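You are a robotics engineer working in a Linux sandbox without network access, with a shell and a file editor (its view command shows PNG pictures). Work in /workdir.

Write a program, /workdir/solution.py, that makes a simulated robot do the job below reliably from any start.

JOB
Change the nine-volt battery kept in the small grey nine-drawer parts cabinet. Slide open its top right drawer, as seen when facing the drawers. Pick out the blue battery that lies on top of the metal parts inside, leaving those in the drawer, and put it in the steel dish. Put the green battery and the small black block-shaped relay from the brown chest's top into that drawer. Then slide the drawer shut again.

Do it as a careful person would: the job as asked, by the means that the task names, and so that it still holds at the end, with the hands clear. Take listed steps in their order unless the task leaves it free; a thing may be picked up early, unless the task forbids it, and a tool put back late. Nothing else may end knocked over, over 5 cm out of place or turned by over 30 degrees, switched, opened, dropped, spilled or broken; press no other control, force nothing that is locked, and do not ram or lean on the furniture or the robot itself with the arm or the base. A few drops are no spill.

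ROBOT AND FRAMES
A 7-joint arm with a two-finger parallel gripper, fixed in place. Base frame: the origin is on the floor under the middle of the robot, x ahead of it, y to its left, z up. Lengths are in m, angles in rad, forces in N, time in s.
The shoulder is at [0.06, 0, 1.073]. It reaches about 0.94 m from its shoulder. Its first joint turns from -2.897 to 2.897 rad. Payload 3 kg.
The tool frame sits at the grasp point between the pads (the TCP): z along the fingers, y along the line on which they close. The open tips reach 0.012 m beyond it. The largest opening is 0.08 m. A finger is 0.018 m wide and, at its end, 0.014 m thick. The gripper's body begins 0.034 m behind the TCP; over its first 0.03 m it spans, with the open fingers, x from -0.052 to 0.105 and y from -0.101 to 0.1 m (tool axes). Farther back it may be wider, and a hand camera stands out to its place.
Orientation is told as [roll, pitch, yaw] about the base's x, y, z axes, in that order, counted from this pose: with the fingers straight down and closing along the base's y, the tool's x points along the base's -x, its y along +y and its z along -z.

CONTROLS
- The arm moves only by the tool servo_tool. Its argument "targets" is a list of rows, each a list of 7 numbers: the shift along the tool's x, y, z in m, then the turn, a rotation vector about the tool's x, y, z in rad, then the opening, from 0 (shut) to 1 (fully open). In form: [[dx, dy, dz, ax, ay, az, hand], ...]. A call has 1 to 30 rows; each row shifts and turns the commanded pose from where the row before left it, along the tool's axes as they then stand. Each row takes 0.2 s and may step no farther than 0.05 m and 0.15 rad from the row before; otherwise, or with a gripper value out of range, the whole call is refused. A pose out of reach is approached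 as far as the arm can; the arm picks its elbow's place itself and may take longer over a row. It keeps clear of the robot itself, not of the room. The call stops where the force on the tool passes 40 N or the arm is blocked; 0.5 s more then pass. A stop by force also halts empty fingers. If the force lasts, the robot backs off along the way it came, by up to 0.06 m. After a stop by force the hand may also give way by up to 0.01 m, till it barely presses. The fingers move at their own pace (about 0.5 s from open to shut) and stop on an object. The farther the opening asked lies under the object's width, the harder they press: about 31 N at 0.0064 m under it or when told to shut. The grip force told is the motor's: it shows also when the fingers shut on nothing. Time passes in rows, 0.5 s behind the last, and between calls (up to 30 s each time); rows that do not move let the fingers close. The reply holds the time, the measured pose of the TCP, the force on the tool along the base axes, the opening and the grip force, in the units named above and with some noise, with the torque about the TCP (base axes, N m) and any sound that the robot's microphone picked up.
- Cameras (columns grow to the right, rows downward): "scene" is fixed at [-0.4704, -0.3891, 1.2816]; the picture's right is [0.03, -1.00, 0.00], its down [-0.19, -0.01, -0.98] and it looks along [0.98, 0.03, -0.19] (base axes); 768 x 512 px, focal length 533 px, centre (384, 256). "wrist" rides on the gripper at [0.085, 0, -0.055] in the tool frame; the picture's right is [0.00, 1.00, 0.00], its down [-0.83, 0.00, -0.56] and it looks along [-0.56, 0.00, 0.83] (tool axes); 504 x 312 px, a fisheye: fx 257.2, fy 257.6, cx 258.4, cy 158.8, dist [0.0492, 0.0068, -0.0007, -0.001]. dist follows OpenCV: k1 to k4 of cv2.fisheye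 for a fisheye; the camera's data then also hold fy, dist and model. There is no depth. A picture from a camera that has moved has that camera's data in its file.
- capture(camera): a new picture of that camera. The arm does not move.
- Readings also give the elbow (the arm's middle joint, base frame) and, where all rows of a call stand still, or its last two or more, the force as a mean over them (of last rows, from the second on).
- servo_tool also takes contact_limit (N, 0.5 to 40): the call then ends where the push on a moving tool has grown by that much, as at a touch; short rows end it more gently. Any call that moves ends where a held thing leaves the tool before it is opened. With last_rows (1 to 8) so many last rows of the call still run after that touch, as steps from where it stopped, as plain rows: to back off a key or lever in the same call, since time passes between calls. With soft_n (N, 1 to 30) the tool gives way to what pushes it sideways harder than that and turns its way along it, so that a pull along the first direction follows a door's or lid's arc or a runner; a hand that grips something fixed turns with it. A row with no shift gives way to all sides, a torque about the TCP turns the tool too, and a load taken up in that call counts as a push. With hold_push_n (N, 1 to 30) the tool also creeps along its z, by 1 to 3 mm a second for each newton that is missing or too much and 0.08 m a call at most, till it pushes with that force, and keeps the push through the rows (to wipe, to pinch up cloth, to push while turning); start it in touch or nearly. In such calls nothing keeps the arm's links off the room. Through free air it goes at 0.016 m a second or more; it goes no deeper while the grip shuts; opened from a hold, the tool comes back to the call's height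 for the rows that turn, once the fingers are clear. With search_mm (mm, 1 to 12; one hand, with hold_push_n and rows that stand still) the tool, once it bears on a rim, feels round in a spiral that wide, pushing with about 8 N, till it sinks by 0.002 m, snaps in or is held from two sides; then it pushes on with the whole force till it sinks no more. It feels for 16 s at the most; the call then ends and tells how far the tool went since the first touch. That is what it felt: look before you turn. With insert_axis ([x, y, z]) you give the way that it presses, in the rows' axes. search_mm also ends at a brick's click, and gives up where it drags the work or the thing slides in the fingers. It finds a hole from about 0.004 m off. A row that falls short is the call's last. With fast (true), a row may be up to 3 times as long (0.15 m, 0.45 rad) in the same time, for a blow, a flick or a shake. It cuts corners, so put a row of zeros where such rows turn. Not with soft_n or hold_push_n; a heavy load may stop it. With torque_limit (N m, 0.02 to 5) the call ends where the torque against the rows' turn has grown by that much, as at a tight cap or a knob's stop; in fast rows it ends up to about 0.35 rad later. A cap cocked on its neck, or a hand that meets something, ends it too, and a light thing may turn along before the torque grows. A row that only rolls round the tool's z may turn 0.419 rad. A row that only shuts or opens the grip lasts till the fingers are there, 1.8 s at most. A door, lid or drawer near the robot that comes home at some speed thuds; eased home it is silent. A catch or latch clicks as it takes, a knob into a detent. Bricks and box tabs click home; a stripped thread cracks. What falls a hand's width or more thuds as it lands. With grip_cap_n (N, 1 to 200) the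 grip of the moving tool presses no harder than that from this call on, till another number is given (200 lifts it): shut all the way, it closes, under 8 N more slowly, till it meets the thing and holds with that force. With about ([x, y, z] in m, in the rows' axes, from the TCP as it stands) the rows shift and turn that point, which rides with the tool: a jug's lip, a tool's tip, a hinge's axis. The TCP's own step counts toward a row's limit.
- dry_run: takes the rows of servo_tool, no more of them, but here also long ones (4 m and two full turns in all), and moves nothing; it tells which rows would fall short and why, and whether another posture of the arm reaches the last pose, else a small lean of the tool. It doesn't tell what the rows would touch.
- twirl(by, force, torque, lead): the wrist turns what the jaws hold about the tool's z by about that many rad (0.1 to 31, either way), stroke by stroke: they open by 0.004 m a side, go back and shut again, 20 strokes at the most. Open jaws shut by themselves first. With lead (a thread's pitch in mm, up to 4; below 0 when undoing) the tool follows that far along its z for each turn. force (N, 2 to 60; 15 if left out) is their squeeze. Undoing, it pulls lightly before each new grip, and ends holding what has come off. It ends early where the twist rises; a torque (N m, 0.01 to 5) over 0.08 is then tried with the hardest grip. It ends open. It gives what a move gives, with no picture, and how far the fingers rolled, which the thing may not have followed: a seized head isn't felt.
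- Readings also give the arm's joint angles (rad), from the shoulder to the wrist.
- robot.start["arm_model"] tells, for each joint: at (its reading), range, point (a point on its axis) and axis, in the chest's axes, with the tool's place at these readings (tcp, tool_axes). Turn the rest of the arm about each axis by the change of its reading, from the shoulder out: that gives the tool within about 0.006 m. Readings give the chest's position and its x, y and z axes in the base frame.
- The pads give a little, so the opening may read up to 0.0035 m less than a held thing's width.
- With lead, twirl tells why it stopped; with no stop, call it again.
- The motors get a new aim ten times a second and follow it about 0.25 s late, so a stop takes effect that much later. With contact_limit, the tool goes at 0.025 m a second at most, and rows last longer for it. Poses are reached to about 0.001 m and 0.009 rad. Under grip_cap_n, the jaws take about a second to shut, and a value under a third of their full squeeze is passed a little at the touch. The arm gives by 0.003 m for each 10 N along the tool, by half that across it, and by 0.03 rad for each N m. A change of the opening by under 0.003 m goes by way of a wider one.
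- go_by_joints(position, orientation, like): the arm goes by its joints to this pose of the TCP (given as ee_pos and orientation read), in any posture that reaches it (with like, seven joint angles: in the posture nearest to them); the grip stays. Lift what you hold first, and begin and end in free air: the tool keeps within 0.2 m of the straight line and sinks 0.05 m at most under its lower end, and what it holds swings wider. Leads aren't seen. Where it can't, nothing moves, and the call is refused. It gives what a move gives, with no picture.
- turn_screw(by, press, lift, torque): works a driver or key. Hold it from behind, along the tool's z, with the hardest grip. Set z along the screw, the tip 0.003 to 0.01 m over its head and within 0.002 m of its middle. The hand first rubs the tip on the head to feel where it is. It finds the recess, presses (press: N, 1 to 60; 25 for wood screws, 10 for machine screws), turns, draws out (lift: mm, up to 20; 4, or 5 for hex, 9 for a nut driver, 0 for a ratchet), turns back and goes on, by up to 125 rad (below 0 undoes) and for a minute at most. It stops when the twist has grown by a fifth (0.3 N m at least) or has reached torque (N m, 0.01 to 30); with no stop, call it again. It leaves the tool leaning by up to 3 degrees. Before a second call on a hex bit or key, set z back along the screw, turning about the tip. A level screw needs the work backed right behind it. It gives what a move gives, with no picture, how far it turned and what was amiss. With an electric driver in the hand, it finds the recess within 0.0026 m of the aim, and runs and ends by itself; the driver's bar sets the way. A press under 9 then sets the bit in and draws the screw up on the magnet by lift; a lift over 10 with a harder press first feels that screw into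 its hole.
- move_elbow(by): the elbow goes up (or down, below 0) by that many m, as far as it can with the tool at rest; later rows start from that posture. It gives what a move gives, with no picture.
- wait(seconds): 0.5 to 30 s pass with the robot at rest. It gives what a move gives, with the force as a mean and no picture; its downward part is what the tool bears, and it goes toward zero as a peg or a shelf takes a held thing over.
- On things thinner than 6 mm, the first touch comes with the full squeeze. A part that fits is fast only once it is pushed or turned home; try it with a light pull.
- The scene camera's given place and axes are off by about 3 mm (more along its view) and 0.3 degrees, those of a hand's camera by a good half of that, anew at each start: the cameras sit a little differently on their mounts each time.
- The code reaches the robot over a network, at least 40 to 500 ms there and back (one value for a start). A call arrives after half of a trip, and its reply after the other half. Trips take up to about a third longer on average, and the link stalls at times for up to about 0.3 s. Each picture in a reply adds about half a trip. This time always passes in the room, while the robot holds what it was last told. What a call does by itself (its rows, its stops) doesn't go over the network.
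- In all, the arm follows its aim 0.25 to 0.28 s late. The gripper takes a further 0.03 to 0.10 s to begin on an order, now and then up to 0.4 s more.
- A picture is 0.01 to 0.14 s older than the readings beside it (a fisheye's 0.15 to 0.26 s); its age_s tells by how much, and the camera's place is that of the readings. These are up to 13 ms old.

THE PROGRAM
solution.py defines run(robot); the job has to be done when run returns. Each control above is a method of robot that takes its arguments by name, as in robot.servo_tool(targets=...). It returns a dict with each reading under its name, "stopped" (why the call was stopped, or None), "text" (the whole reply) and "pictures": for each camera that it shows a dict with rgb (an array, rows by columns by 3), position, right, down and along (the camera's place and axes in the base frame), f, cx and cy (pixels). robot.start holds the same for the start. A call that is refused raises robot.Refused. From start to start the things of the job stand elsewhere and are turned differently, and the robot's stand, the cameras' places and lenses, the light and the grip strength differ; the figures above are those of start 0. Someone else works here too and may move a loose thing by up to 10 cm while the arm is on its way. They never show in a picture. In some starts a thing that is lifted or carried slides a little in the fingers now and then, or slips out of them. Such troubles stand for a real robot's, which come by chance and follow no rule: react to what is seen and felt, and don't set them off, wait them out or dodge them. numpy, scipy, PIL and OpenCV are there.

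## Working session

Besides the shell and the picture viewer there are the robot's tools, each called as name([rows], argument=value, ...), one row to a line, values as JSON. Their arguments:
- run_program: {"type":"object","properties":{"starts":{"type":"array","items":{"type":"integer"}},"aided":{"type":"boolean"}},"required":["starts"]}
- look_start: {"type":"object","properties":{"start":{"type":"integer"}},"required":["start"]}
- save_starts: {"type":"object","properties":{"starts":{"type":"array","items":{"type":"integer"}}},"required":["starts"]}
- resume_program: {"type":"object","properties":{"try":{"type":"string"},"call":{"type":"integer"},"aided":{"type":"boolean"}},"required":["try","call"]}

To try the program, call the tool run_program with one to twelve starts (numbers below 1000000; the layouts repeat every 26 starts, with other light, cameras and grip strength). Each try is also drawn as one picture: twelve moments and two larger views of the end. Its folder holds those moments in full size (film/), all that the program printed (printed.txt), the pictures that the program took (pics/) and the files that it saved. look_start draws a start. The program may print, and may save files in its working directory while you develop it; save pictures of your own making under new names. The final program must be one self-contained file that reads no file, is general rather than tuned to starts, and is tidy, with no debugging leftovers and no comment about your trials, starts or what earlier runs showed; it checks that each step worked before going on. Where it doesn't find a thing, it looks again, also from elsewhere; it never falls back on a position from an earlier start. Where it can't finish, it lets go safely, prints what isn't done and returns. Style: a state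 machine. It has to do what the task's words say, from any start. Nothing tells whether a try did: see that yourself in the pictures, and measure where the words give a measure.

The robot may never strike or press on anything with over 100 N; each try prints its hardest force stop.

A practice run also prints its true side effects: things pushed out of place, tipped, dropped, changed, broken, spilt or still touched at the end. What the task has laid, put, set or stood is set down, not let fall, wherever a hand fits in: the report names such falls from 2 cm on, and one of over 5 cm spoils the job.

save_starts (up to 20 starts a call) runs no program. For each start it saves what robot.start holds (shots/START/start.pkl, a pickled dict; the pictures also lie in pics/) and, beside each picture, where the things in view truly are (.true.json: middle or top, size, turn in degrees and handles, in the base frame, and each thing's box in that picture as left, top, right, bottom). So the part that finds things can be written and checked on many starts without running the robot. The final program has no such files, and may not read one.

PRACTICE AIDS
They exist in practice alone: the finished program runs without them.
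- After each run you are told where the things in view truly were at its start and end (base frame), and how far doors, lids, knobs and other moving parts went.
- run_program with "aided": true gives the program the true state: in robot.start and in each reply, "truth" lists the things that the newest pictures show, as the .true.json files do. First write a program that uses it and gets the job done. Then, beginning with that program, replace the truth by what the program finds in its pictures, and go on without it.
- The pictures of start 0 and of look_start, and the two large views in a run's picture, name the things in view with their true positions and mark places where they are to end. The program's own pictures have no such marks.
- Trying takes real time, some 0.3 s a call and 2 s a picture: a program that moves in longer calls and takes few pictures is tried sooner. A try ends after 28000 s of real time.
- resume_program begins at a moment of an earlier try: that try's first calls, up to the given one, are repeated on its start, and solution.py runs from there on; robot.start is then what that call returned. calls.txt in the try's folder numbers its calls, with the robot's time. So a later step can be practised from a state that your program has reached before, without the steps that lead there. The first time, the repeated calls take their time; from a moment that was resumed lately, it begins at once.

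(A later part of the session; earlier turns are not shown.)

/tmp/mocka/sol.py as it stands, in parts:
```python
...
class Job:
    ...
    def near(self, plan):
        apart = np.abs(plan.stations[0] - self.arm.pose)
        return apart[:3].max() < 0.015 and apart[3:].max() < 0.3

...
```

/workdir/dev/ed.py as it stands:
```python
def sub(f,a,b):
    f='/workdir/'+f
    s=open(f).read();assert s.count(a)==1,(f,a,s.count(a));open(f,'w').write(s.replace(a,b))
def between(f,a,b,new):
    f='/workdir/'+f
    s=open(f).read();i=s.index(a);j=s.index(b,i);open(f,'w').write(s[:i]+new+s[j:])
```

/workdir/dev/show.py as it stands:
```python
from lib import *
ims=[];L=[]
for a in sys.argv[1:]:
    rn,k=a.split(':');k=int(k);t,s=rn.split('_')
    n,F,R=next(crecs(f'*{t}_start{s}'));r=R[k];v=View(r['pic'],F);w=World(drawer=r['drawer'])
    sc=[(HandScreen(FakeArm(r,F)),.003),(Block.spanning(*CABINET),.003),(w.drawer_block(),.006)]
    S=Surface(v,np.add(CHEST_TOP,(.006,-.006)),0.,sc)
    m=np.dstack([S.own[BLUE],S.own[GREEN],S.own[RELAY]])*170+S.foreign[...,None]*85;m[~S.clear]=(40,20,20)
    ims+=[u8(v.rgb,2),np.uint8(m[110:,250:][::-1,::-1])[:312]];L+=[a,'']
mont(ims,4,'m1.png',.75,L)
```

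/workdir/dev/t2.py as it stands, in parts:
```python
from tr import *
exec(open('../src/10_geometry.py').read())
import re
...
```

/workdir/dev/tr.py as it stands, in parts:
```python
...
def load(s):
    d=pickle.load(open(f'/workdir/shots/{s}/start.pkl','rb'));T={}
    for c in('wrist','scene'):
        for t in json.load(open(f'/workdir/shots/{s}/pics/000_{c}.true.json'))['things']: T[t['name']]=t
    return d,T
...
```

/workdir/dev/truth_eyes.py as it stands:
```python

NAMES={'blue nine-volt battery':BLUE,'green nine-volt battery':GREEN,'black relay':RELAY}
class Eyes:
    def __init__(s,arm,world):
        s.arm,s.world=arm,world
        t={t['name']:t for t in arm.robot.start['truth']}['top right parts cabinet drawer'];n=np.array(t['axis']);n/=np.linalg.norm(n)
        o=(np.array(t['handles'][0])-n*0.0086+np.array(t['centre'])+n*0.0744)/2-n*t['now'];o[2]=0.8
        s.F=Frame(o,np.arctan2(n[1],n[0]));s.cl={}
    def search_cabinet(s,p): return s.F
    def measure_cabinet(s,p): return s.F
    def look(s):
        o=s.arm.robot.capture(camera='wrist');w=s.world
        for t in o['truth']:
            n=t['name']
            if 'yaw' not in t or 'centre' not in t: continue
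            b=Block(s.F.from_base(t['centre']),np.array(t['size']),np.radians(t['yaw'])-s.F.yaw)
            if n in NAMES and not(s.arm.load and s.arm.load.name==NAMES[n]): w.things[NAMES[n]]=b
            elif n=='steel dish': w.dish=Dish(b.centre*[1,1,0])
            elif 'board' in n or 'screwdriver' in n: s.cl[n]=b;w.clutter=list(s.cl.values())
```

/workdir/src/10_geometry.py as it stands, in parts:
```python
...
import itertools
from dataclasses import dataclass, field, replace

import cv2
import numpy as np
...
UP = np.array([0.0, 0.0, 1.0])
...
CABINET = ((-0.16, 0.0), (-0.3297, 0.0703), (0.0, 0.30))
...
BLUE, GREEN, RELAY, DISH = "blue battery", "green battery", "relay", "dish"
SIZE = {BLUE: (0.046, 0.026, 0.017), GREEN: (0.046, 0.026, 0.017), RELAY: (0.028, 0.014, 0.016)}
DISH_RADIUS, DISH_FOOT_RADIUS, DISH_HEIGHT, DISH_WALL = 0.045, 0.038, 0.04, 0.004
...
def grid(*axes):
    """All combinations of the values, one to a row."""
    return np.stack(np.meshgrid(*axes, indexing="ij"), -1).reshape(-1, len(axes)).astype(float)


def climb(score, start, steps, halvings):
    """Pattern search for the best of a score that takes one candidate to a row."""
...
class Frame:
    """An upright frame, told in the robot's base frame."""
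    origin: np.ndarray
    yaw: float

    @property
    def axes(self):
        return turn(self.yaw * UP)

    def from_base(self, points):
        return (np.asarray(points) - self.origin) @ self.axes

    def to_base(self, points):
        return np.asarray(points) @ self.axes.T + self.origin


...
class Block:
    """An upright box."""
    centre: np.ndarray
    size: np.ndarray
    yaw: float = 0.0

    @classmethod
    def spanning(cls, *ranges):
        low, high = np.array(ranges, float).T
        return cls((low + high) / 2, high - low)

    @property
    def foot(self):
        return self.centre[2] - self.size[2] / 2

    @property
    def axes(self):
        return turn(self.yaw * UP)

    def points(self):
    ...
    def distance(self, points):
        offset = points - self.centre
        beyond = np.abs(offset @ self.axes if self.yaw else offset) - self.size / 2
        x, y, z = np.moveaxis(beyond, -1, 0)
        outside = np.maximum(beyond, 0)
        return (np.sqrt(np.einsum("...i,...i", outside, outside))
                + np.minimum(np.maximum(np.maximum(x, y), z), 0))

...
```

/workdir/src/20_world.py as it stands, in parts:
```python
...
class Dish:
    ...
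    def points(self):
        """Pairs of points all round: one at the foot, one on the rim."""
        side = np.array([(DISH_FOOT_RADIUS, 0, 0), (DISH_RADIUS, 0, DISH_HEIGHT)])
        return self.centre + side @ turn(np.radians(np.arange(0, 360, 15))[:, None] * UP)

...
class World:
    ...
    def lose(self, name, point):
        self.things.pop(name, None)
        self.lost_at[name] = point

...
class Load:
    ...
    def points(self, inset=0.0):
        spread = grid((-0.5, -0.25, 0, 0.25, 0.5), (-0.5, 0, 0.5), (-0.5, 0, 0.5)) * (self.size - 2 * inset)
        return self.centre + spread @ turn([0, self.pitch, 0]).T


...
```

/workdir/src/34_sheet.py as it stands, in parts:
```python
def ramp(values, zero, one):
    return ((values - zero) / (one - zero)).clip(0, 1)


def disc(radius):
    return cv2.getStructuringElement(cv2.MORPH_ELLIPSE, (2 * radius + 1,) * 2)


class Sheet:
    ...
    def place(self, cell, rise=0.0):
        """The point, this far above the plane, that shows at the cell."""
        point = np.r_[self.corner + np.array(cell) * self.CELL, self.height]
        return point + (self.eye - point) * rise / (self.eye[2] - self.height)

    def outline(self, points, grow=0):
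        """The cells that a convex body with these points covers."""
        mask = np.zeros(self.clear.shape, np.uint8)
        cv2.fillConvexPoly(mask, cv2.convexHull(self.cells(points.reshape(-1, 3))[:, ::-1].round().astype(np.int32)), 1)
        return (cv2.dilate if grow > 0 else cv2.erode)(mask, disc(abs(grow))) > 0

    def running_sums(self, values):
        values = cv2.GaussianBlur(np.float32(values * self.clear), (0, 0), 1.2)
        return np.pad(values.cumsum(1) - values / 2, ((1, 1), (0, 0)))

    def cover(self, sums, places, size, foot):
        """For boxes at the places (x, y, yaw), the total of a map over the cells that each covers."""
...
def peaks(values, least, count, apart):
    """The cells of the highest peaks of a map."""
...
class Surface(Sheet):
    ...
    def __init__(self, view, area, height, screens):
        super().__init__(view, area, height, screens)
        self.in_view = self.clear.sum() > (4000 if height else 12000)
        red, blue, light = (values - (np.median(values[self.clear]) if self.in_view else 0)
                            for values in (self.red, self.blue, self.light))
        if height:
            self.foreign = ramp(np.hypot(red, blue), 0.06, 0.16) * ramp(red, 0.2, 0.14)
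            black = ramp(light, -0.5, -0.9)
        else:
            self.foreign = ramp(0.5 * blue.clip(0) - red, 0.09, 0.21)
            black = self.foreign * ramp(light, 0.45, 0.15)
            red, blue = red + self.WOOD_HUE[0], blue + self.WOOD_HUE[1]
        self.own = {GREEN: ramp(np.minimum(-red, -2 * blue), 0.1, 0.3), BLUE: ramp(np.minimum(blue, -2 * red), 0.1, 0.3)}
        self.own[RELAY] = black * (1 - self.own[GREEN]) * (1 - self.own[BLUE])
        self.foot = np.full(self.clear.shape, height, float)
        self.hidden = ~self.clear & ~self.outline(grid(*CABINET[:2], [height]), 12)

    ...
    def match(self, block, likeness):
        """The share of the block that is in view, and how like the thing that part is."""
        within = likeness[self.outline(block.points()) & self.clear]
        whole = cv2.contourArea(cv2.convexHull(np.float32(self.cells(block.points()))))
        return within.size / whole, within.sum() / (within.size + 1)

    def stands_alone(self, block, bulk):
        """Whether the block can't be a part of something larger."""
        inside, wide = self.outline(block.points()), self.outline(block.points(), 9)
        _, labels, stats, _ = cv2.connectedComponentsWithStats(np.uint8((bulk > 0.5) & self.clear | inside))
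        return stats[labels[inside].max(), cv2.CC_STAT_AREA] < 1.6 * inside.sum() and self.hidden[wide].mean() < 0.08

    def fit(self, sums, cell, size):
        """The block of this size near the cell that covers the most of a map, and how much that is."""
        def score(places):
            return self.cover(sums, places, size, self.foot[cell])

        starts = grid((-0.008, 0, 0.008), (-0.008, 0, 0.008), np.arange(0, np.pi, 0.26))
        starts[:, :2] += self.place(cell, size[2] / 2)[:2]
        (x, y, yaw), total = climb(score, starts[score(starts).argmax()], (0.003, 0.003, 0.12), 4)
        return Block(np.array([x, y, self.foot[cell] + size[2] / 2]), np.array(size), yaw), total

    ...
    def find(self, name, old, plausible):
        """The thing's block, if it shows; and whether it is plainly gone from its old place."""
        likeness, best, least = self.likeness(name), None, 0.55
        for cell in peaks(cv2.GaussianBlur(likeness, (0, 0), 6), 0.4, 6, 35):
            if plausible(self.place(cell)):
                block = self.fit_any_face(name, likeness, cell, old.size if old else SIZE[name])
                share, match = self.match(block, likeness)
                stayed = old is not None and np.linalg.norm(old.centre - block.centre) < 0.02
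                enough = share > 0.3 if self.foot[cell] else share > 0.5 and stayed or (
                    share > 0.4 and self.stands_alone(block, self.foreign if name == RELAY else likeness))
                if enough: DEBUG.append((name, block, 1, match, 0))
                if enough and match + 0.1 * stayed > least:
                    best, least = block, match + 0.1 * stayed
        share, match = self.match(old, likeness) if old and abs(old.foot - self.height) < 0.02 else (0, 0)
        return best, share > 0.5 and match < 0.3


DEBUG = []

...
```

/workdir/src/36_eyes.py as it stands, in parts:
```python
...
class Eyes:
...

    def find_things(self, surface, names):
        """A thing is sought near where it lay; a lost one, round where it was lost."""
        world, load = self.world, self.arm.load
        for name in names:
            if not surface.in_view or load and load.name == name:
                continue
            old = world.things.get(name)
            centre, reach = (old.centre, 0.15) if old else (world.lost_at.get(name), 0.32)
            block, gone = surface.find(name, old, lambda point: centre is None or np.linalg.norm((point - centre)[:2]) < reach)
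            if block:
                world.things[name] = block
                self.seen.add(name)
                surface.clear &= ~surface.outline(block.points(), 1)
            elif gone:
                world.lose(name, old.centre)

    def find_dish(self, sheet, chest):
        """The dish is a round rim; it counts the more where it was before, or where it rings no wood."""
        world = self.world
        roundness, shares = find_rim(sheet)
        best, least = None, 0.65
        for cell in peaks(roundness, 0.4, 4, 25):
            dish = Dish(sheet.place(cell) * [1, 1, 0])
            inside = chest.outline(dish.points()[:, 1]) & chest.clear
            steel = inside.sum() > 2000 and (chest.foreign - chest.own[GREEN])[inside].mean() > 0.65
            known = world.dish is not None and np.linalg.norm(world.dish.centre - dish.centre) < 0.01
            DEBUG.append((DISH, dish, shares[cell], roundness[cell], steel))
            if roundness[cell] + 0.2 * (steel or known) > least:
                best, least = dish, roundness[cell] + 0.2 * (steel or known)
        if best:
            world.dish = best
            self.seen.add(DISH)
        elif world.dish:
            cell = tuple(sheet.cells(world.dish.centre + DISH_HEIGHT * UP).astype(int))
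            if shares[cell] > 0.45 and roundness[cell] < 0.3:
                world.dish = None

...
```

View /workdir/dev/m1.png

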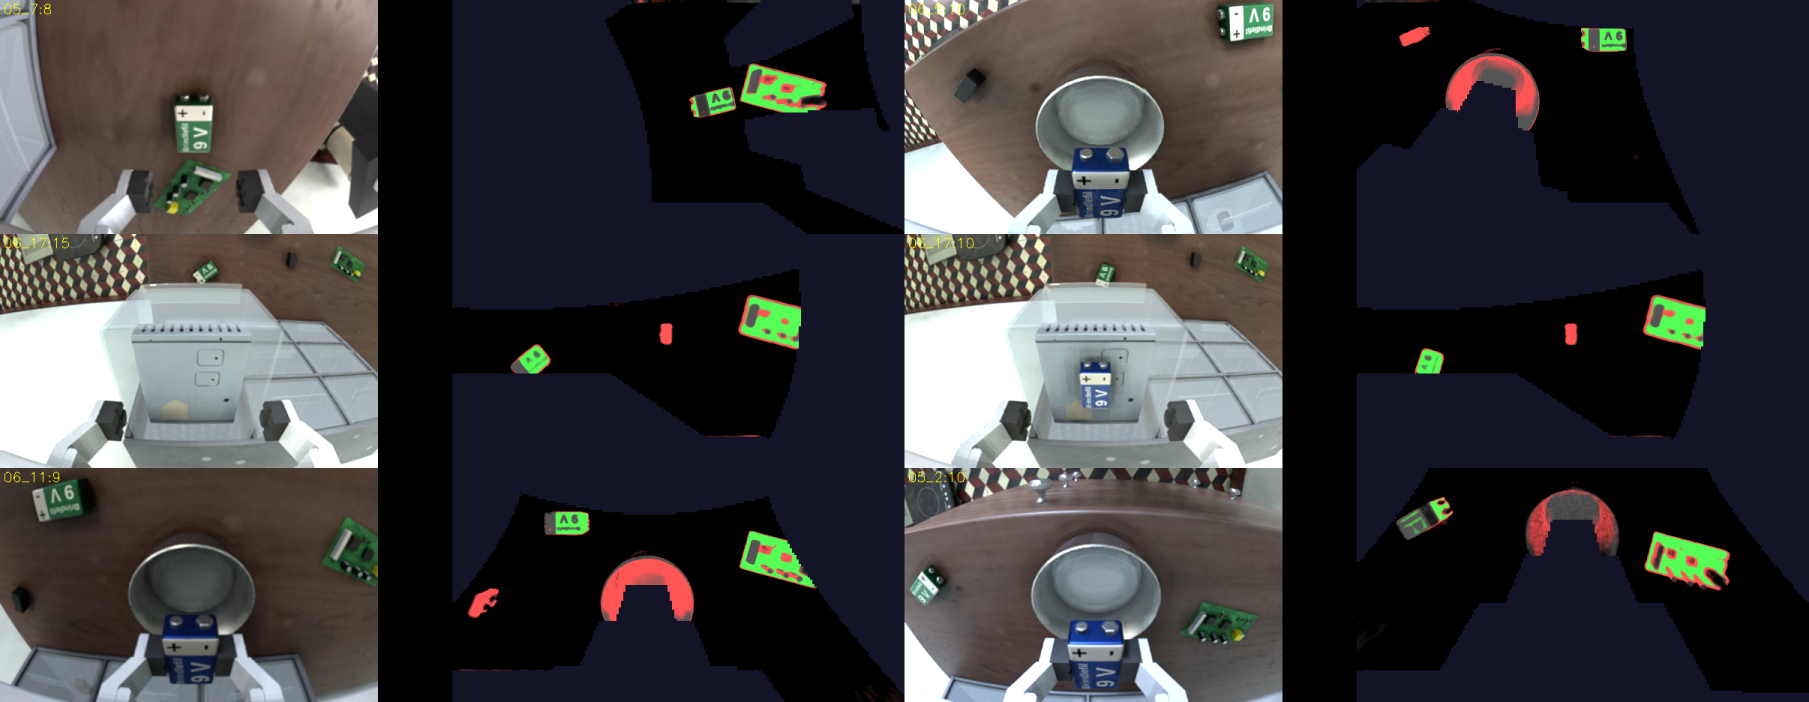

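```bash
cd /workdir && python - <<'E'
import sys;sys.path.insert(0,'dev')
from ed import *
S='src/34_sheet.py'
sub(S,"self.foreign = ramp(0.5 * blue.clip(0) - red, 0.09, 0.21)","self.foreign = np.maximum(ramp(0.5 * blue.clip(0) - red, 0.09, 0.2), ramp(light, -0.75, -1.05))")
sub(S,"values = cv2.GaussianBlur(np.float32(values * self.clear), (0, 0), 1.2)","values = cv2.GaussianBlur(np.where(self.clear, values, -0.05), (0, 0), 1.2)")
between(S,'    def stands_alone(self','    def fit(self','''    def stands_alone(self, block):
        """Whether the block can't be a part of something larger."""
        inside, wide = self.outline(block.points()), self.outline(block.points(), 9)
        bulk = cv2.morphologyEx(np.uint8((self.foreign > 0.7) & self.clear), cv2.MORPH_OPEN, disc(8))
        _, labels = cv2.connectedComponents(bulk)
        touched = labels[inside & (bulk > 0)]
        area = (labels == np.bincount(touched).argmax()).sum() if touched.size > 0.3 * inside.sum() else 0
        return area < 1.8 * inside.sum() and self.hidden[wide].mean() < 0.08

''')
between(S,"                enough = share > 0.3 if","        share, match = self.match(old",'''                enough = share > 0.3 if self.foot[cell] else share > 0.4 and (stayed or self.stands_alone(block))
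                if enough: DEBUG.append((name, block, 1, match, 0))
                if enough and match + 0.1 * stayed > least:
                    poor = share < 0.85 or np.linalg.norm(block.centre - self.eye) > 0.33
                    best = old if stayed and poor and old_match > match - 0.15 else block
                    least = match + 0.1 * stayed
''')
between(S,"        share, match = self.match(old","DEBUG = []",'''        return best, old_share > 0.5 and old_match < 0.3


''')
sub(S,'''None, 0.55
''','''None, 0.52
        old_share, old_match = self.match(old, likeness) if old and abs(old.foot - self.height) < 0.02 else (0, 0)
''')
E
cd dev; python replay.py '00[56]*' > /tmp/o.txt; grep -c CLUT /tmp/o.txt; grep -v CLUT /tmp/o.txt | tail -50; grep CLUT /tmp/o.txt | awk '!s[$2]++'
```

```text
30
OFF 05_7 8 green [-74.   4.] y-52 h8 d0.15 e54 z-0.000
OFF 05_8 6 relay [-177. -193.] y-87 h0 d0.15 e38 z0.000
GONE 05_8 9 relay
OFF 05_8 10 relay [-281. -118.] y-19 h0 d0.31 e25 z0.000
GONE 06_17 5 relay
OFF 06_17 15 green [10.  3.] y34 h0 d0.39 e78 z-0.000
162 looks 0.1312756023289245
relay 37 [0.5 0.7 2.8] [3.  2.5 9.5]
dish 58 [1.1 0.8 0. ] [2.6 2.1 0. ]
green battery 40 [2.  0.7 0.9] [3.7 1.4 4.2]
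relay near 21 [0.5 0.7 1.2] [1.6 2.1 7.7]
green battery near 24 [2.2 1.  0.7] [3.3 2.5 1.9]
blue battery near metal 18 [3.2 0.5 0.4] [4.1 0.8 0.7]
dish near 27 [0.5 0.3 0. ] [1.2 1.1 0. ]
indish 32 [ 3.8  0.3 14.7] [16.9  2.6 81.7]
green battery near metal 14 [2.1 0.7 0.8] [4.8 1.3 3.8]
relay near metal 9 [1.2 0.6 1.7] [2.6 1.8 4.9]
green battery metal 8 [3.9 1.  3.8] [4.7 1.8 6.6]
blue battery metal 2 [3.9 0.8 2.1] [4.5 1.  3.5]
blue battery true low 0.60@05_7:12 0.60@06_22:8 0.62@05_7:13 0.65@05_7:7 0.66@05_2:11 0.67@06_0:14 0.68@05_2:18 | false high 0.68@06_3:8 0.74@06_13:7
green battery true low 0.62@05_2:11 0.64@05_2:10 0.75@06_22:13 0.76@06_17:20 0.77@05_7:4 0.78@06_17:22 0.78@06_17:23 | false high 0.94@05_7:8 0.94@05_7:8 0.94@05_7:8 0.94@05_7:8
relay true low 0.73@05_2:7 0.73@06_22:3 0.75@05_2:7 0.75@06_8:3 0.76@05_8:3 0.76@06_17:15 0.77@06_17:8 | false high 0.41@06_22:2 0.76@05_8:10 0.80@05_8:6 0.80@05_8:6
dish false 0.52/0@06_5:7 0.53/0@06_0:8 0.57/0@06_22:11 0.58/0@06_11:14 steel 5
CLUT 05_7 8 [ 0.13 -0.24][12. 10.] [ 0.14 -0.28][31. 37.]
CLUT 05_8 3 [ 0.04 -0.38][33. 23.] [ 0.01 -0.43][32. 21.]
CLUT 06_0 2 [ 0.26 -0.21][22. 15.]
CLUT 06_17 5 [0.11 0.  ][51. 25.]
CLUT 06_3 2 [ 0.09 -0.17][43. 28.]
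CLUT 06_8 3 [ 0.04 -0.38][32. 29.] [ 0.01 -0.43][40. 22.]
```

```bash
cd /workdir/dev && python - <<'E'
import pickle,numpy as np
for c in pickle.load(open('/tmp/C.pkl','rb')):
    if (c[0],c[1]) in(('05_7',8),('05_7',7),('05_8',6),('05_8',10)): print(c[:4],np.round(c[4:],3))
E
python show.py 05_8:6 05_8:10
```

```text
('05_7', 7, 'dish', np.True_) [ 1.     0.488  1.     0.1   -0.059  0.   ]
('05_7', 7, 'blue battery', np.True_) [ 1.     0.653  0.     0.089 -0.06   0.012]
('05_7', 8, 'green battery', np.False_) [ 1.     0.936  0.     0.147 -0.331  0.013]
('05_7', 8, 'green battery', np.False_) [ 1.     0.937  0.     0.147 -0.331  0.013]
('05_7', 8, 'green battery', np.False_) [ 1.     0.935  0.     0.147 -0.331  0.013]
('05_7', 8, 'green battery', np.False_) [ 1.     0.937  0.     0.147 -0.331  0.013]
('05_7', 8, 'green battery', np.False_) [ 1.     0.935  0.     0.147 -0.331  0.013]
('05_7', 8, 'green battery', np.False_) [ 1.     0.937  0.     0.147 -0.331  0.013]
('05_8', 6, 'dish', np.False_) [ 0.556  0.442  0.     0.067 -0.129  0.   ]
('05_8', 6, 'green battery', np.True_) [ 1.     0.893  0.     0.085 -0.1    0.008]
('05_8', 6, 'green battery', np.True_) [ 1.     0.892  0.     0.085 -0.1    0.008]
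('05_8', 6, 'relay', np.False_) [ 1.     0.8    0.     0.04  -0.388  0.008]
('05_8', 6, 'relay', np.True_) [ 1.     0.78   0.     0.165 -0.157  0.008]
('05_8', 6, 'relay', np.False_) [ 1.     0.803  0.     0.04  -0.387  0.008]
('05_8', 10, 'dish', np.True_) [ 0.743  0.882  1.     0.025 -0.385  0.   ]
('05_8', 10, 'blue battery', np.True_) [ 1.     0.765  0.     0.011 -0.379  0.012]
('05_8', 10, 'blue battery', np.True_) [ 1.     0.801  0.     0.022 -0.381  0.012]
('05_8', 10, 'green battery', np.True_) [ 1.     0.818  0.     0.088 -0.099  0.008]
('05_8', 10, 'green battery', np.True_) [ 1.     0.813  0.     0.087 -0.099  0.008]
('05_8', 10, 'relay', np.False_) [ 1.     0.76   0.    -0.079 -0.339  0.008]
```

View /workdir/dev/m1.png

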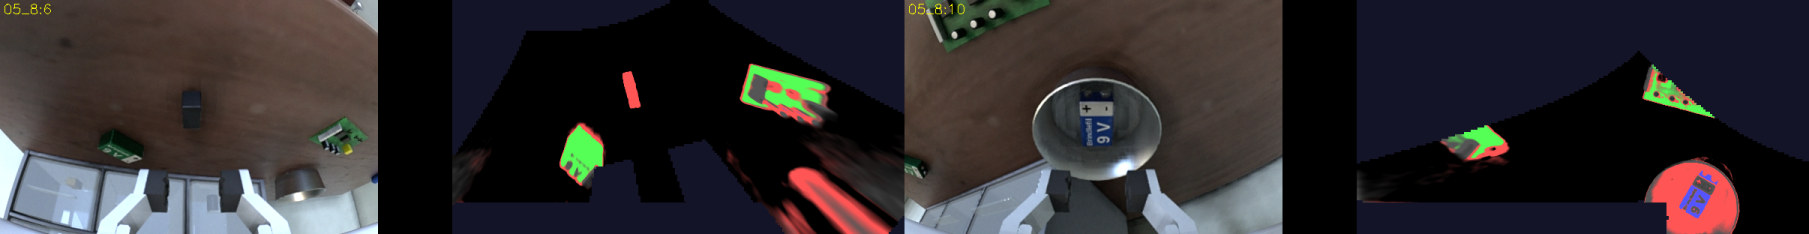

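```bash
cd /workdir && python - <<'E'
import sys;sys.path.insert(0,'dev')
from ed import *
S='src/34_sheet.py'
sub(S,"        return area < 1.8 * inside.sum() and self.hidden[wide].mean() < 0.08","""        steep = np.linalg.norm(self.eye - block.centre) < 2.4 * (self.eye[2] - self.height)
        return steep and area < 1.6 * inside.sum() and self.hidden[wide].mean() < 0.08""")
between(S,"    def fit(self","DEBUG = []",'''    def fit(self, sums, near):
        """The block, near a given one, that covers the most of a map; and how much that is."""
        def score(places):
            strayed = np.linalg.norm(places[:, :2] - near.centre[:2], axis=1) > 0.02
            return self.cover(sums, places, near.size, near.foot) - 1e6 * strayed

        starts = grid((-0.008, 0, 0.008), (-0.008, 0, 0.008), np.arange(0, np.pi, 0.26)) + near.centre * [1, 1, 0]
        (x, y, yaw), total = climb(score, starts[score(starts).argmax()], (0.003, 0.003, 0.12), 4)
        return Block(np.array([x, y, near.centre[2]]), near.size, yaw), total

    def best_rest(self, name, sums, block):
        """The block, or one on another of the thing's faces that fits plainly better."""
        (length, width, height), fits = SIZE[name], []
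        for size, trust in (((length, width, height), 1), ((length, height, width), 0.93), ((width, height, length), 0.87)):
            other, total = self.fit(sums, Block.standing([*block.centre[:2], block.foot], size))
            fits.append((trust * total, other))
        return max(fits[::2] if name == RELAY else fits, key=lambda fit: fit[0])[1]

    def find(self, name, old, plausible):
        """The thing's block, if it shows; and whether it is plainly gone from its old place."""
        likeness = self.likeness(name)
        sums = self.running_sums(2 * likeness - 1)
        old_share, old_match = self.match(old, likeness) if old and abs(old.foot - self.height) < 0.02 else (0, 0)
        guesses = [old] if old_share > 0.25 and old_match > 0.4 else []
        for cell in peaks(cv2.GaussianBlur(likeness, (0, 0), 6), 0.4, 10, 30):
            guesses.append(Block.standing([*self.place(cell, 0.008)[:2], self.foot[cell]], SIZE[name]))
        for guess in filter(plausible, guesses):
            block, _ = self.fit(sums, guess)
            share, match = self.match(block, likeness)
            on_wood = block.foot < DISH_WALL / 2
            if match > 0.55 and share > (0.4 if on_wood else 0.25) and (guess is old or not on_wood or self.stands_alone(block)):
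                DEBUG.append((name, block, 1, match, 0))
                if share > 0.85 and np.linalg.norm(block.centre - self.eye) < 0.33:
                    return self.best_rest(name, sums, block), False
                return old if guess is old and old_match > match - 0.12 else block, False
        return None, old_share > 0.5 and old_match < 0.4


''')
sub('src/10_geometry.py','''    @property
    def foot(self):''','''    @classmethod
    def standing(cls, foot, size, yaw=0.0):
        return cls(foot + size[2] / 2 * UP, np.array(size), yaw)

    @property
    def foot(self):''')
between('src/36_eyes.py',"    def find_things(","    def find_dish(",'''    def plausible(self, name, block):
        """A thing is sought near where it lay; a lost one, round where it was lost."""
        old = self.world.things.get(name)
        centre, reach = (old.centre, 0.15) if old else (self.world.lost_at.get(name, block.centre), 0.32)
        return (np.linalg.norm((block.centre - centre)[:2]) < reach
                and Block.spanning(*CABINET).distance(block.centre) > 0.012)

    def find_things(self, surface, names):
        world, load = self.world, self.arm.load
        for name in names:
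            if not surface.in_view or load and load.name == name:
                continue
            block, gone = surface.find(name, world.things.get(name), partial(self.plausible, name))
            if block:
                world.things[name] = block
                self.seen.add(name)
                surface.clear &= ~surface.outline(block.points(), 1)
            elif gone:
                world.lose(name, world.things[name].centre)

''')
sub('src/10_geometry.py',"field, replace\n","field, replace\nfrom functools import partial\n")
E
cd dev; python replay.py '00[56]*' > /tmp/o.txt; grep -c CLUT /tmp/o.txt; grep -v CLUT /tmp/o.txt | tail -50; grep CLUT /tmp/o.txt | awk '!s[$2]++'
```

```text
22
OFF 05_7 8 green [-21.   2.] y-26 h28 d0.15 e54 z-0.000
GONE 06_17 5 relay
OFF 06_17 15 green [10.  3.] y34 h0 d0.39 e78 z-0.000
162 looks 0.14888826858850174
dish 58 [1.1 0.8 0. ] [2.6 2.1 0. ]
green battery 40 [2.  0.5 0.9] [3.6 1.3 4.2]
relay 37 [0.5 0.5 2.8] [2.5 2.1 9.2]
relay near 22 [0.5 0.6 1.2] [1.5 1.8 3.6]
green battery near 24 [2.  1.  0.7] [3.4 2.1 1.8]
blue battery near metal 18 [3.1 0.5 0. ] [4.  0.8 0. ]
dish near 27 [0.5 0.3 0. ] [1.2 1.1 0. ]
indish 32 [ 6.4  0.6 17.1] [14.8  2.3 89.7]
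green battery near metal 14 [1.9 0.9 1. ] [ 4.7  3.9 16.9]
green battery metal 8 [3.5 1.2 3.6] [ 4.7  4.7 18.9]
relay near metal 9 [1.2 0.6 2.1] [2.6 1.7 4.9]
blue battery metal 2 [3.8 0.8 1.9] [4.3 1.  3.4]
blue battery true low 0.60@05_7:12 0.60@06_22:8 0.62@05_7:13 0.65@05_7:7 0.66@05_2:11 0.66@05_2:18 0.67@06_0:14 | false high
green battery true low 0.63@05_2:11 0.64@05_2:10 0.75@06_22:13 0.76@06_17:20 0.77@05_7:4 0.78@06_17:22 0.78@06_17:23 | false high
relay true low 0.74@05_8:3 0.74@06_22:3 0.75@05_2:7 0.76@06_8:3 0.77@06_17:8 0.77@06_17:10 0.77@06_17:15 | false high
dish false 0.52/0@06_5:7 0.53/0@06_0:8 0.57/0@06_22:11 0.58/0@06_11:14 steel 5
CLUT 05_7 8 [ 0.13 -0.24][12. 10.]
CLUT 05_8 3 [ 0.04 -0.38][33. 23.] [ 0.01 -0.43][32. 21.]
CLUT 06_0 2 [ 0.26 -0.21][22. 15.]
CLUT 06_17 5 [0.11 0.  ][51. 25.]
CLUT 06_3 2 [ 0.09 -0.17][43. 28.]
CLUT 06_8 3 [ 0.04 -0.38][32. 29.] [ 0.01 -0.43][40. 22.]
```

```bash
cd /workdir && wc -l src/*.py dev/*.py dev/*.sh && cat dev/build.sh && cat src/10_geometry.py
```

```text
   211 src/10_geometry.py
   126 src/20_world.py
    70 src/30_view.py
    99 src/32_cabinet.py
   187 src/34_sheet.py
   108 src/36_eyes.py
    61 src/40_arm.py
   253 src/50_planner.py
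   254 src/60_job.py
    39 dev/base.py
    27 dev/cam.py
    45 dev/e1.py
     6 dev/ed.py
    39 dev/kin.py
    26 dev/lib.py
    44 dev/logger.py
    67 dev/mock.py
    15 dev/mont.py
    30 dev/replay.py
    10 dev/show.py
    10 dev/summ.py
    18 dev/t1.py
    24 dev/t10.py
    12 dev/t11.py
    19 dev/t12.py
    11 dev/t13.py
    14 dev/t14.py
     5 dev/t15.py
    27 dev/t2.py
    14 dev/t3.py
    17 dev/t4.py
    13 dev/t5.py
    11 dev/t6.py
     7 dev/t7.py
     6 dev/t8.py
    11 dev/t9.py
    11 dev/tr.py
    19 dev/truth_eyes.py
     7 dev/build.sh
  1973 total
#!/bin/bash
cd /workdir
case $1 in
truth) cat src/10*.py src/20*.py dev/truth_eyes.py src/[4-9]*.py dev/logger.py > ${2:-solution.py};;
log) cat src/*.py dev/logger.py > ${2:-solution.py};;
final) cat src/*.py > ${2:-solution.py};;
esac
"""Changes the nine-volt battery kept in the top right drawer of a parts cabinet.

Places are told in the cabinet's frame: its origin lies on the chest's top under the
middle of that drawer's shut front, x points out of the cabinet, y to the right of
someone who faces the drawers, z up.  A pose of the hand is (x, y, z, lean about x,
lean about y, spin); with no lean and no spin the fingers point down, close along y,
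and the hand's camera is on the side away from the cabinet.
"""
import itertools
from dataclasses import dataclass, field, replace
from functools import partial

import cv2
import numpy as np
from scipy import ndimage
from scipy.optimize import least_squares
from scipy.spatial.transform import Rotation

UP = np.array([0.0, 0.0, 1.0])

# The furniture.
CHEST_HEIGHT = 0.80
CHEST_TOP = ((-0.16, 0.278), (-0.78, 0.085))
CABINET = ((-0.16, 0.0), (-0.3297, 0.0703), (0.0, 0.30))
COLUMN_PITCH, ROW_PITCH = 0.1297, 0.0973
DRAWER_HALF_WIDTH, DRAWER_WALL = 0.061, 0.0035
DRAWER_BOTTOM, DRAWER_RIM, DRAWER_TRAVEL = 0.203, 0.290, 0.125
TAB_HEIGHT, TAB_DEPTH, TAB_HALF_WIDTH = 0.251, 0.015, 0.04
METAL_TOP = 0.258
HEADROOM = 0.034

# The loose things.
BLUE, GREEN, RELAY, DISH = "blue battery", "green battery", "relay", "dish"
SIZE = {BLUE: (0.046, 0.026, 0.017), GREEN: (0.046, 0.026, 0.017), RELAY: (0.028, 0.014, 0.016)}
DISH_RADIUS, DISH_FOOT_RADIUS, DISH_HEIGHT, DISH_WALL = 0.045, 0.038, 0.04, 0.004

# The gripper.
FULL_GAP, TIP, FINGER_HALF_WIDTH = 0.08, 0.012, 0.009
RELEASE, SLIDE = 0.005, 0.012


def turn(vectors):
    """Rotation matrices of rotation vectors."""
    return Rotation.from_rotvec(vectors).as_matrix()


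def turn_vector(matrices):
    return Rotation.from_matrix(matrices).as_rotvec()


def pose(position, lean=(0.0, 0.0), spin=0.0):
    return np.array([*position, *lean, spin], float)


def shifted(poses, by):
    moved = np.array(poses, float)
    moved[..., :3] += by
    return moved


def tool_axes(poses):
    """The tool's axes, as columns, for one pose or a list of poses."""
    lean = poses[..., 3:] * [1, 1, 0]
    return turn(lean) @ turn(poses[..., 5:] * UP) * [1, -1, -1]


def pose_of(position, axes):
    back = -axes[:, 2]
    normal = np.cross(UP, back)
    lean = normal / np.sinc(np.arctan2(np.linalg.norm(normal), back[2]) / np.pi)
    x = turn(-lean) @ axes[:, 0]
    return pose(position, lean[:2], np.arctan2(x[1], x[0]))


def subdivide(poses, step, swing):
    """The poses with more between them, no farther apart than step and swing."""
    path = [poses[0]]
    for a, b in zip(poses, poses[1:]):
        angle = np.linalg.norm(b[3:5] - a[3:5]) + abs(b[5] - a[5])
        count = int(np.ceil(max(np.linalg.norm(b[:3] - a[:3]) / step, angle / swing)))
        path.extend(np.linspace(a, b, count + 1)[1:])


def grid(*axes):
    """All combinations of the values, one to a row."""
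    return np.stack(np.meshgrid(*axes, indexing="ij"), -1).reshape(-1, len(axes)).astype(float)


def climb(score, start, steps, halvings):
    """Pattern search for the best of a score that takes one candidate to a row."""
    best, steps = np.array(start, float), np.array(steps, float)
    moves = grid(*[(0, -1, 1)] * len(best))
    for _ in range(12 * halvings):
        scores = score(best + moves * steps)
        choice = int(np.argmax(scores))
        best += moves[choice] * steps
        if choice == 0:
            halvings -= 1
            steps /= 2
            if halvings == 0:
                break
    return best, float(scores[choice])


@dataclass
class Frame:
    """An upright frame, told in the robot's base frame."""
    origin: np.ndarray
    yaw: float

    @property
    def axes(self):
        return turn(self.yaw * UP)

    def from_base(self, points):
        return (np.asarray(points) - self.origin) @ self.axes

    def to_base(self, points):
        return np.asarray(points) @ self.axes.T + self.origin


@dataclass
class Block:
    """An upright box."""
    centre: np.ndarray
    size: np.ndarray
    yaw: float = 0.0

    @classmethod
    def spanning(cls, *ranges):
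        low, high = np.array(ranges, float).T
        return cls((low + high) / 2, high - low)

    @classmethod
    def standing(cls, foot, size, yaw=0.0):
        return cls(foot + size[2] / 2 * UP, np.array(size), yaw)

    @property
    def foot(self):
        return self.centre[2] - self.size[2] / 2

    @property
    def axes(self):
        return turn(self.yaw * UP)

    def points(self):
        return self.centre + (grid(*[(-0.5, 0, 0.5)] * 3) * self.size) @ self.axes.T

    def distance(self, points):
        offset = points - self.centre
        beyond = np.abs(offset @ self.axes if self.yaw else offset) - self.size / 2
        x, y, z = np.moveaxis(beyond, -1, 0)
        outside = np.maximum(beyond, 0)
        return (np.sqrt(np.einsum("...i,...i", outside, outside))
                + np.minimum(np.maximum(np.maximum(x, y), z), 0))

    def hides(self, eye, points, margin=0.0):
        """Whether the lines of sight from the eye to the points pass through the box."""
        start, run = (eye - self.centre) @ self.axes, (points - eye) @ self.axes + 1e-12
        half = self.size / 2 + margin
        a, b = (-half - start) / run, (half - start) / run
        enter, leave = np.minimum(a, b).max(-1), np.maximum(a, b).min(-1)
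        return (enter < leave) & (enter < 1) & (leave > 0)


class Kinematics:
    """The arm's model in the base frame; it works on many postures at once."""

    def __init__(self, start):
        model, chest = start["arm_model"], np.array(start["chest position"])
        chest_axes = np.array(start["chest axes"])
        self.rest = np.array(model["at"])
        self.low, self.high = np.array(model["range"]).T
        self.points = np.array(model["point"]) @ chest_axes + chest
        self.axes = np.array(model["axis"]) @ chest_axes
        self.axes /= np.linalg.norm(self.axes, axis=1, keepdims=True)
        self.skews = [np.cross(np.eye(3), axis) for axis in self.axes]
        self.tcp = np.array(model["tcp"]) @ chest_axes + chest
        self.tool = turn(turn_vector((np.array(model["tool_axes"]) @ chest_axes).T))

    def forward(self, joints):
        """The TCP, the tool's axes, and a point and the axis of each joint."""
        rotation, shift = np.tile(np.eye(3), (len(joints), 1, 1)), np.zeros((len(joints), 3))
        points, axes = [], []
        for point, axis, skew, angle in zip(self.points, self.axes, self.skews, (joints - self.rest).T):
            points.append(rotation @ point + shift)
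            axes.append(rotation @ axis)
            angle = angle[:, None, None]
            rotation = rotation @ (np.eye(3) + np.sin(angle) * skew + (1 - np.cos(angle)) * (skew @ skew))
            shift = points[-1] - rotation @ point
        return rotation @ self.tcp + shift, rotation @ self.tool, np.stack(points, 1), np.stack(axes, 1)

    def solve(self, positions, rotations, seeds, rounds=25):
        """The postures that the least joint motion leads to, and whether they reach."""
        joints = np.array(np.broadcast_to(seeds, (len(positions), 7)))
        for _ in range(rounds):
            tcp, tool, points, axes = self.forward(joints)
            error = np.c_[positions - tcp, 0.3 * turn_vector(rotations @ tool.transpose(0, 2, 1))]
            if np.abs(error).max() < 3e-4:
                break
            effect = np.concatenate([np.cross(axes, tcp[:, None] - points), 0.3 * axes], 2)
            normal = effect.transpose(0, 2, 1) @ effect + 1e-4 * np.eye(6)
            step = (effect @ np.linalg.solve(normal, error[..., None]))[..., 0]
            step /= np.maximum(1, np.abs(step).max(1, keepdims=True) / 0.25)
            joints = np.clip(joints + step, self.low, self.high)
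        return joints, np.linalg.norm(error, axis=1) < 2e-3

    def slack(self, joints):
        """How far the postures are from the nearest end of a joint."""
        return np.minimum(joints - self.low, self.high - joints).min(-1)
```

```bash
cd /workdir && cat src/20_world.py src/30_view.py
```

```text
@dataclass
class Dish:
    """The steel dish; its centre is the middle of its foot."""
    centre: np.ndarray

    def distance(self, points):
        """The distance from the dish's wall."""
        offset = points - self.centre
        height = np.clip(offset[..., 2], 0, DISH_HEIGHT - DISH_WALL / 2)
        wall = np.interp(height, (0, DISH_HEIGHT), (DISH_FOOT_RADIUS, DISH_RADIUS)) - DISH_WALL / 2
        return np.hypot(np.hypot(offset[..., 0], offset[..., 1]) - wall, offset[..., 2] - height) - DISH_WALL / 2

    def points(self):
        """Pairs of points all round: one at the foot, one on the rim."""
        side = np.array([(DISH_FOOT_RADIUS, 0, 0), (DISH_RADIUS, 0, DISH_HEIGHT)])
        return self.centre + side @ turn(np.radians(np.arange(0, 360, 15))[:, None] * UP)

    def holds(self, points):
        offset = points - self.centre
        return (np.hypot(offset[..., 0], offset[..., 1]) < DISH_FOOT_RADIUS) & (offset[..., 2] < DISH_HEIGHT)


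@dataclass
class World:
    """What is known of the room."""
    drawer: float = 0.0
    dish: Dish = None
    things: dict = field(default_factory=dict)
    clutter: list = field(default_factory=list)
    lost_at: dict = field(default_factory=lambda: {BLUE: METAL_TOP * UP})

    def lose(self, name, point):
        self.things.pop(name, None)
        self.lost_at[name] = point

    def drawer_block(self):
        return Block.spanning((self.drawer - 0.15, self.drawer), (-DRAWER_HALF_WIDTH, DRAWER_HALF_WIDTH),
                              (DRAWER_BOTTOM, DRAWER_RIM))

    def tab(self):
        return Block(np.array([self.drawer + TAB_DEPTH / 2, 0, TAB_HEIGHT]), np.array([TAB_DEPTH, 2 * TAB_HALF_WIDTH, 0.004]))

    def metal(self):
        """The metal parts in the drawer, on whose flat top things are laid."""
        return Block.spanning((self.drawer - 0.1345, self.drawer - 0.0145), (-0.05, 0.05), (DRAWER_BOTTOM, METAL_TOP))

    def in_drawer(self, name):
        return name in self.things and self.drawer_block().distance(self.things[name].centre) < 0

    def slide_drawer(self, out):
        """Notes how far the drawer is out; the things in it have gone along."""
        for name in filter(self.in_drawer, self.things):
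            self.things[name].centre[0] += out - self.drawer
        self.drawer = out

    def in_dish(self, name):
        return name in self.things and self.dish is not None and self.dish.holds(self.things[name].centre)

    def obstacles(self, but=None):
        """All that the hand must keep off, apart from the surfaces that bear things."""
        found = [Block.spanning(*CABINET), Block.spanning((-1, CABINET[0][0]), (-2, 2), (-1, 2))]
        for row in range(3):
            height = TAB_HEIGHT - row * ROW_PITCH + np.array([-0.002, 0.002])
            last = TAB_HALF_WIDTH - (COLUMN_PITCH if row == 0 else 0)
            found.append(Block.spanning((0, TAB_DEPTH), (-2 * COLUMN_PITCH - TAB_HALF_WIDTH, last), height))
        front, side, walls = self.drawer, DRAWER_HALF_WIDTH, (DRAWER_BOTTOM, DRAWER_RIM)
        found += [self.tab(), Block.spanning((front - DRAWER_WALL, front), (-side, side), walls),
                  Block.spanning((-0.01, front), (-side, DRAWER_WALL - side), walls),
                  Block.spanning((-0.01, front), (side - DRAWER_WALL, side), walls),
                  Block.spanning((-0.01, front), (-side, side), (DRAWER_BOTTOM, METAL_TOP - 0.02))]
        found += [thing for name, thing in self.things.items() if name != but] + self.clutter
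        return found + ([self.dish] if self.dish else [])

    def drop_risk(self, points):
        """How bad it would be if a thing slipped out of the fingers at these points."""
        (_, front), (_, right) = CHEST_TOP
        x, y, z = points.T
        under = points * [1, 1, 0]
        risk = 1 + 8 * np.exp(-np.minimum(front - x, right - y) / 0.05) + 2 * np.exp(-np.maximum(x, 0) / 0.05)
        for other in self.clutter + ([self.dish] if self.dish else []):
            risk += 2 * np.exp(-(np.linalg.norm(under - other.centre, axis=1) / 0.08) ** 2)
        over_drawer = self.metal().distance(under + (METAL_TOP - 0.01) * UP) < 0
        return np.where(over_drawer, z - METAL_TOP, z * risk).clip(0)


@dataclass
class Load:
    """A held thing: its width between the fingers, and its box in the tool's axes."""
    name: str
    centre: np.ndarray
    size: np.ndarray
    pitch: float

    @property
    def width(self):
        return self.size[1]

    def points(self, inset=0.0):
        spread = grid((-0.5, -0.25, 0, 0.25, 0.5), (-0.5, 0, 0.5), (-0.5, 0, 0.5)) * (self.size - 2 * inset)
        return self.centre + spread @ turn([0, self.pitch, 0]).T


def finger_balls(gap):
    """Balls (x, y, z in the tool's axes, radius) that cover the fingers."""
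    profile = [(0.004, 0.008), (0.010, 0.008), (0.004, 0.002), (0.010, 0.002), (0.004, -0.005), (0.010, -0.004),
               (0.0115, -0.010), (0.0165, -0.016), (0.022, -0.022), (0.023, -0.029)]
    return np.array([(x, side * (gap / 2 + y), z, 0.004)
                     for x in (-0.0055, 0.0055) for side in (-1, 1) for y, z in profile])


def body_balls():
    """Balls that cover the gripper's body, its camera and the arm's last links."""
    balls = [(x, y, -0.046, 0.012) for x in (-0.007, 0.007) for y in np.linspace(-0.091, 0.091, 16)]
    balls += [(0, y, -0.068, 0.026) for y in np.linspace(-0.079, 0.079, 9)]
    balls += [(0, y, -0.092, 0.031) for y in np.linspace(-0.074, 0.074, 8)]
    balls += [(0, 0.088, -0.11, 0.019), (0, 0.065, -0.12, 0.018)]
    balls += [(x, y, -0.128, 0.023) for x in (-0.018, 0.018) for y in (-0.068, -0.045)]
    balls += [(-0.04, y, z, 0.015) for y in (-0.01, 0.01) for z in (-0.058, -0.077)]
    balls += [(0.092, 0, -0.066, 0.021), (0.07, 0, -0.082, 0.01), (0.05, 0, -0.09, 0.01)]
    balls += [(0, 0, z, 0.046) for z in np.linspace(-0.125, -0.255, 7)]
    return np.array(balls)


BODY_BALLS = body_balls()


class View:
    """A picture, with its camera told in a frame (in the base frame if none is given)."""

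    def __init__(self, picture, frame=None):
        frame = frame or Frame(np.zeros(3), 0.0)
        self.rgb = np.asarray(picture["rgb"], np.float32)
        self.eye = frame.from_base(picture["position"])
        self.axes = frame.axes.T @ np.array([picture["right"], picture["down"], picture["along"]]).T
        self.focal = np.array([picture["f"], picture.get("fy", picture["f"])])
        self.dist = picture["dist"] if picture.get("model") == "fisheye" else None
        self.middle = np.array([picture["cx"], picture["cy"]]) - 0.5
        self.extent = np.array(self.rgb.shape[1::-1])

    def _bend(self, angle):
        return np.polyval([*self.dist[::-1], 1], angle * angle)

    def project(self, points):
        """The column and row at which each point shows."""
        local = (points - self.eye) @ self.axes
        if self.dist is None:
            scale = 1 / np.maximum(local[..., 2], 1e-3)
        else:
            radius = np.hypot(local[..., 0], local[..., 1]) + 1e-12
            angle = np.minimum(np.arctan2(radius, local[..., 2]), 1.5)
            scale = angle * self._bend(angle) / radius
        return self.middle + self.focal * local[..., :2] * scale[..., None]

    def rays(self):
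        """The direction in which each pixel looks."""
        flat = (np.moveaxis(np.indices(self.rgb.shape[:2])[::-1], 0, -1) - self.middle) / self.focal
        ahead = np.ones(flat.shape[:2])
        if self.dist is not None:
            angle = radius = np.linalg.norm(flat, axis=-1) + 1e-9
            for _ in range(5):
                angle = radius / self._bend(angle)
            ahead = radius / np.tan(angle)
        rays = np.dstack([flat, ahead]) @ self.axes.T
        return rays / np.linalg.norm(rays, axis=-1, keepdims=True)

    def shows(self, points, border=1):
        pixels = self.project(points)
        return ((pixels >= border) & (pixels < self.extent - border)).all(-1)

    def sample(self, image, points, outside=0.0):
        """The values of a one-channel image where the points show."""
        return ndimage.map_coordinates(image, np.moveaxis(self.project(points), -1, 0)[::-1], order=1, cval=outside)

    def colours(self, points):
        return np.stack([self.sample(self.rgb[..., channel], points) for channel in range(3)], -1)


def mounting_error(picture, tcp, axes, gap):
    """How far the hand's camera sits from its given place, in the tool's axes, judged by the black pads' borders."""
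    view, spread = View(picture), np.linspace(-0.002, 0.007, 9)
    border, outward = [], []
    for side in (-1, 1):
        y = [side * (gap / 2 + 0.010)]
        border += [grid([0.0083], y, spread), grid(spread, y, [-0.004])]
        outward += [[(0, side * 0.0005, 0)], [-0.0007 * UP]]
    shade = cv2.GaussianBlur(np.sqrt(view.rgb.mean(2)), (0, 0), 1.0)

    def contrast(errors):
        light, dark = (view.sample(shade, tcp + (border + way * np.array(outward) - errors[:, None, None]) @ axes.T)
                       for way in (1, -1))
        return (light - dark).mean((1, 2))

    starts = grid(*[np.arange(-0.006, 0.0061, 0.001)] * 3)
    return climb(contrast, starts[contrast(starts).argmax()], [0.0005] * 3, 4)[0]
```

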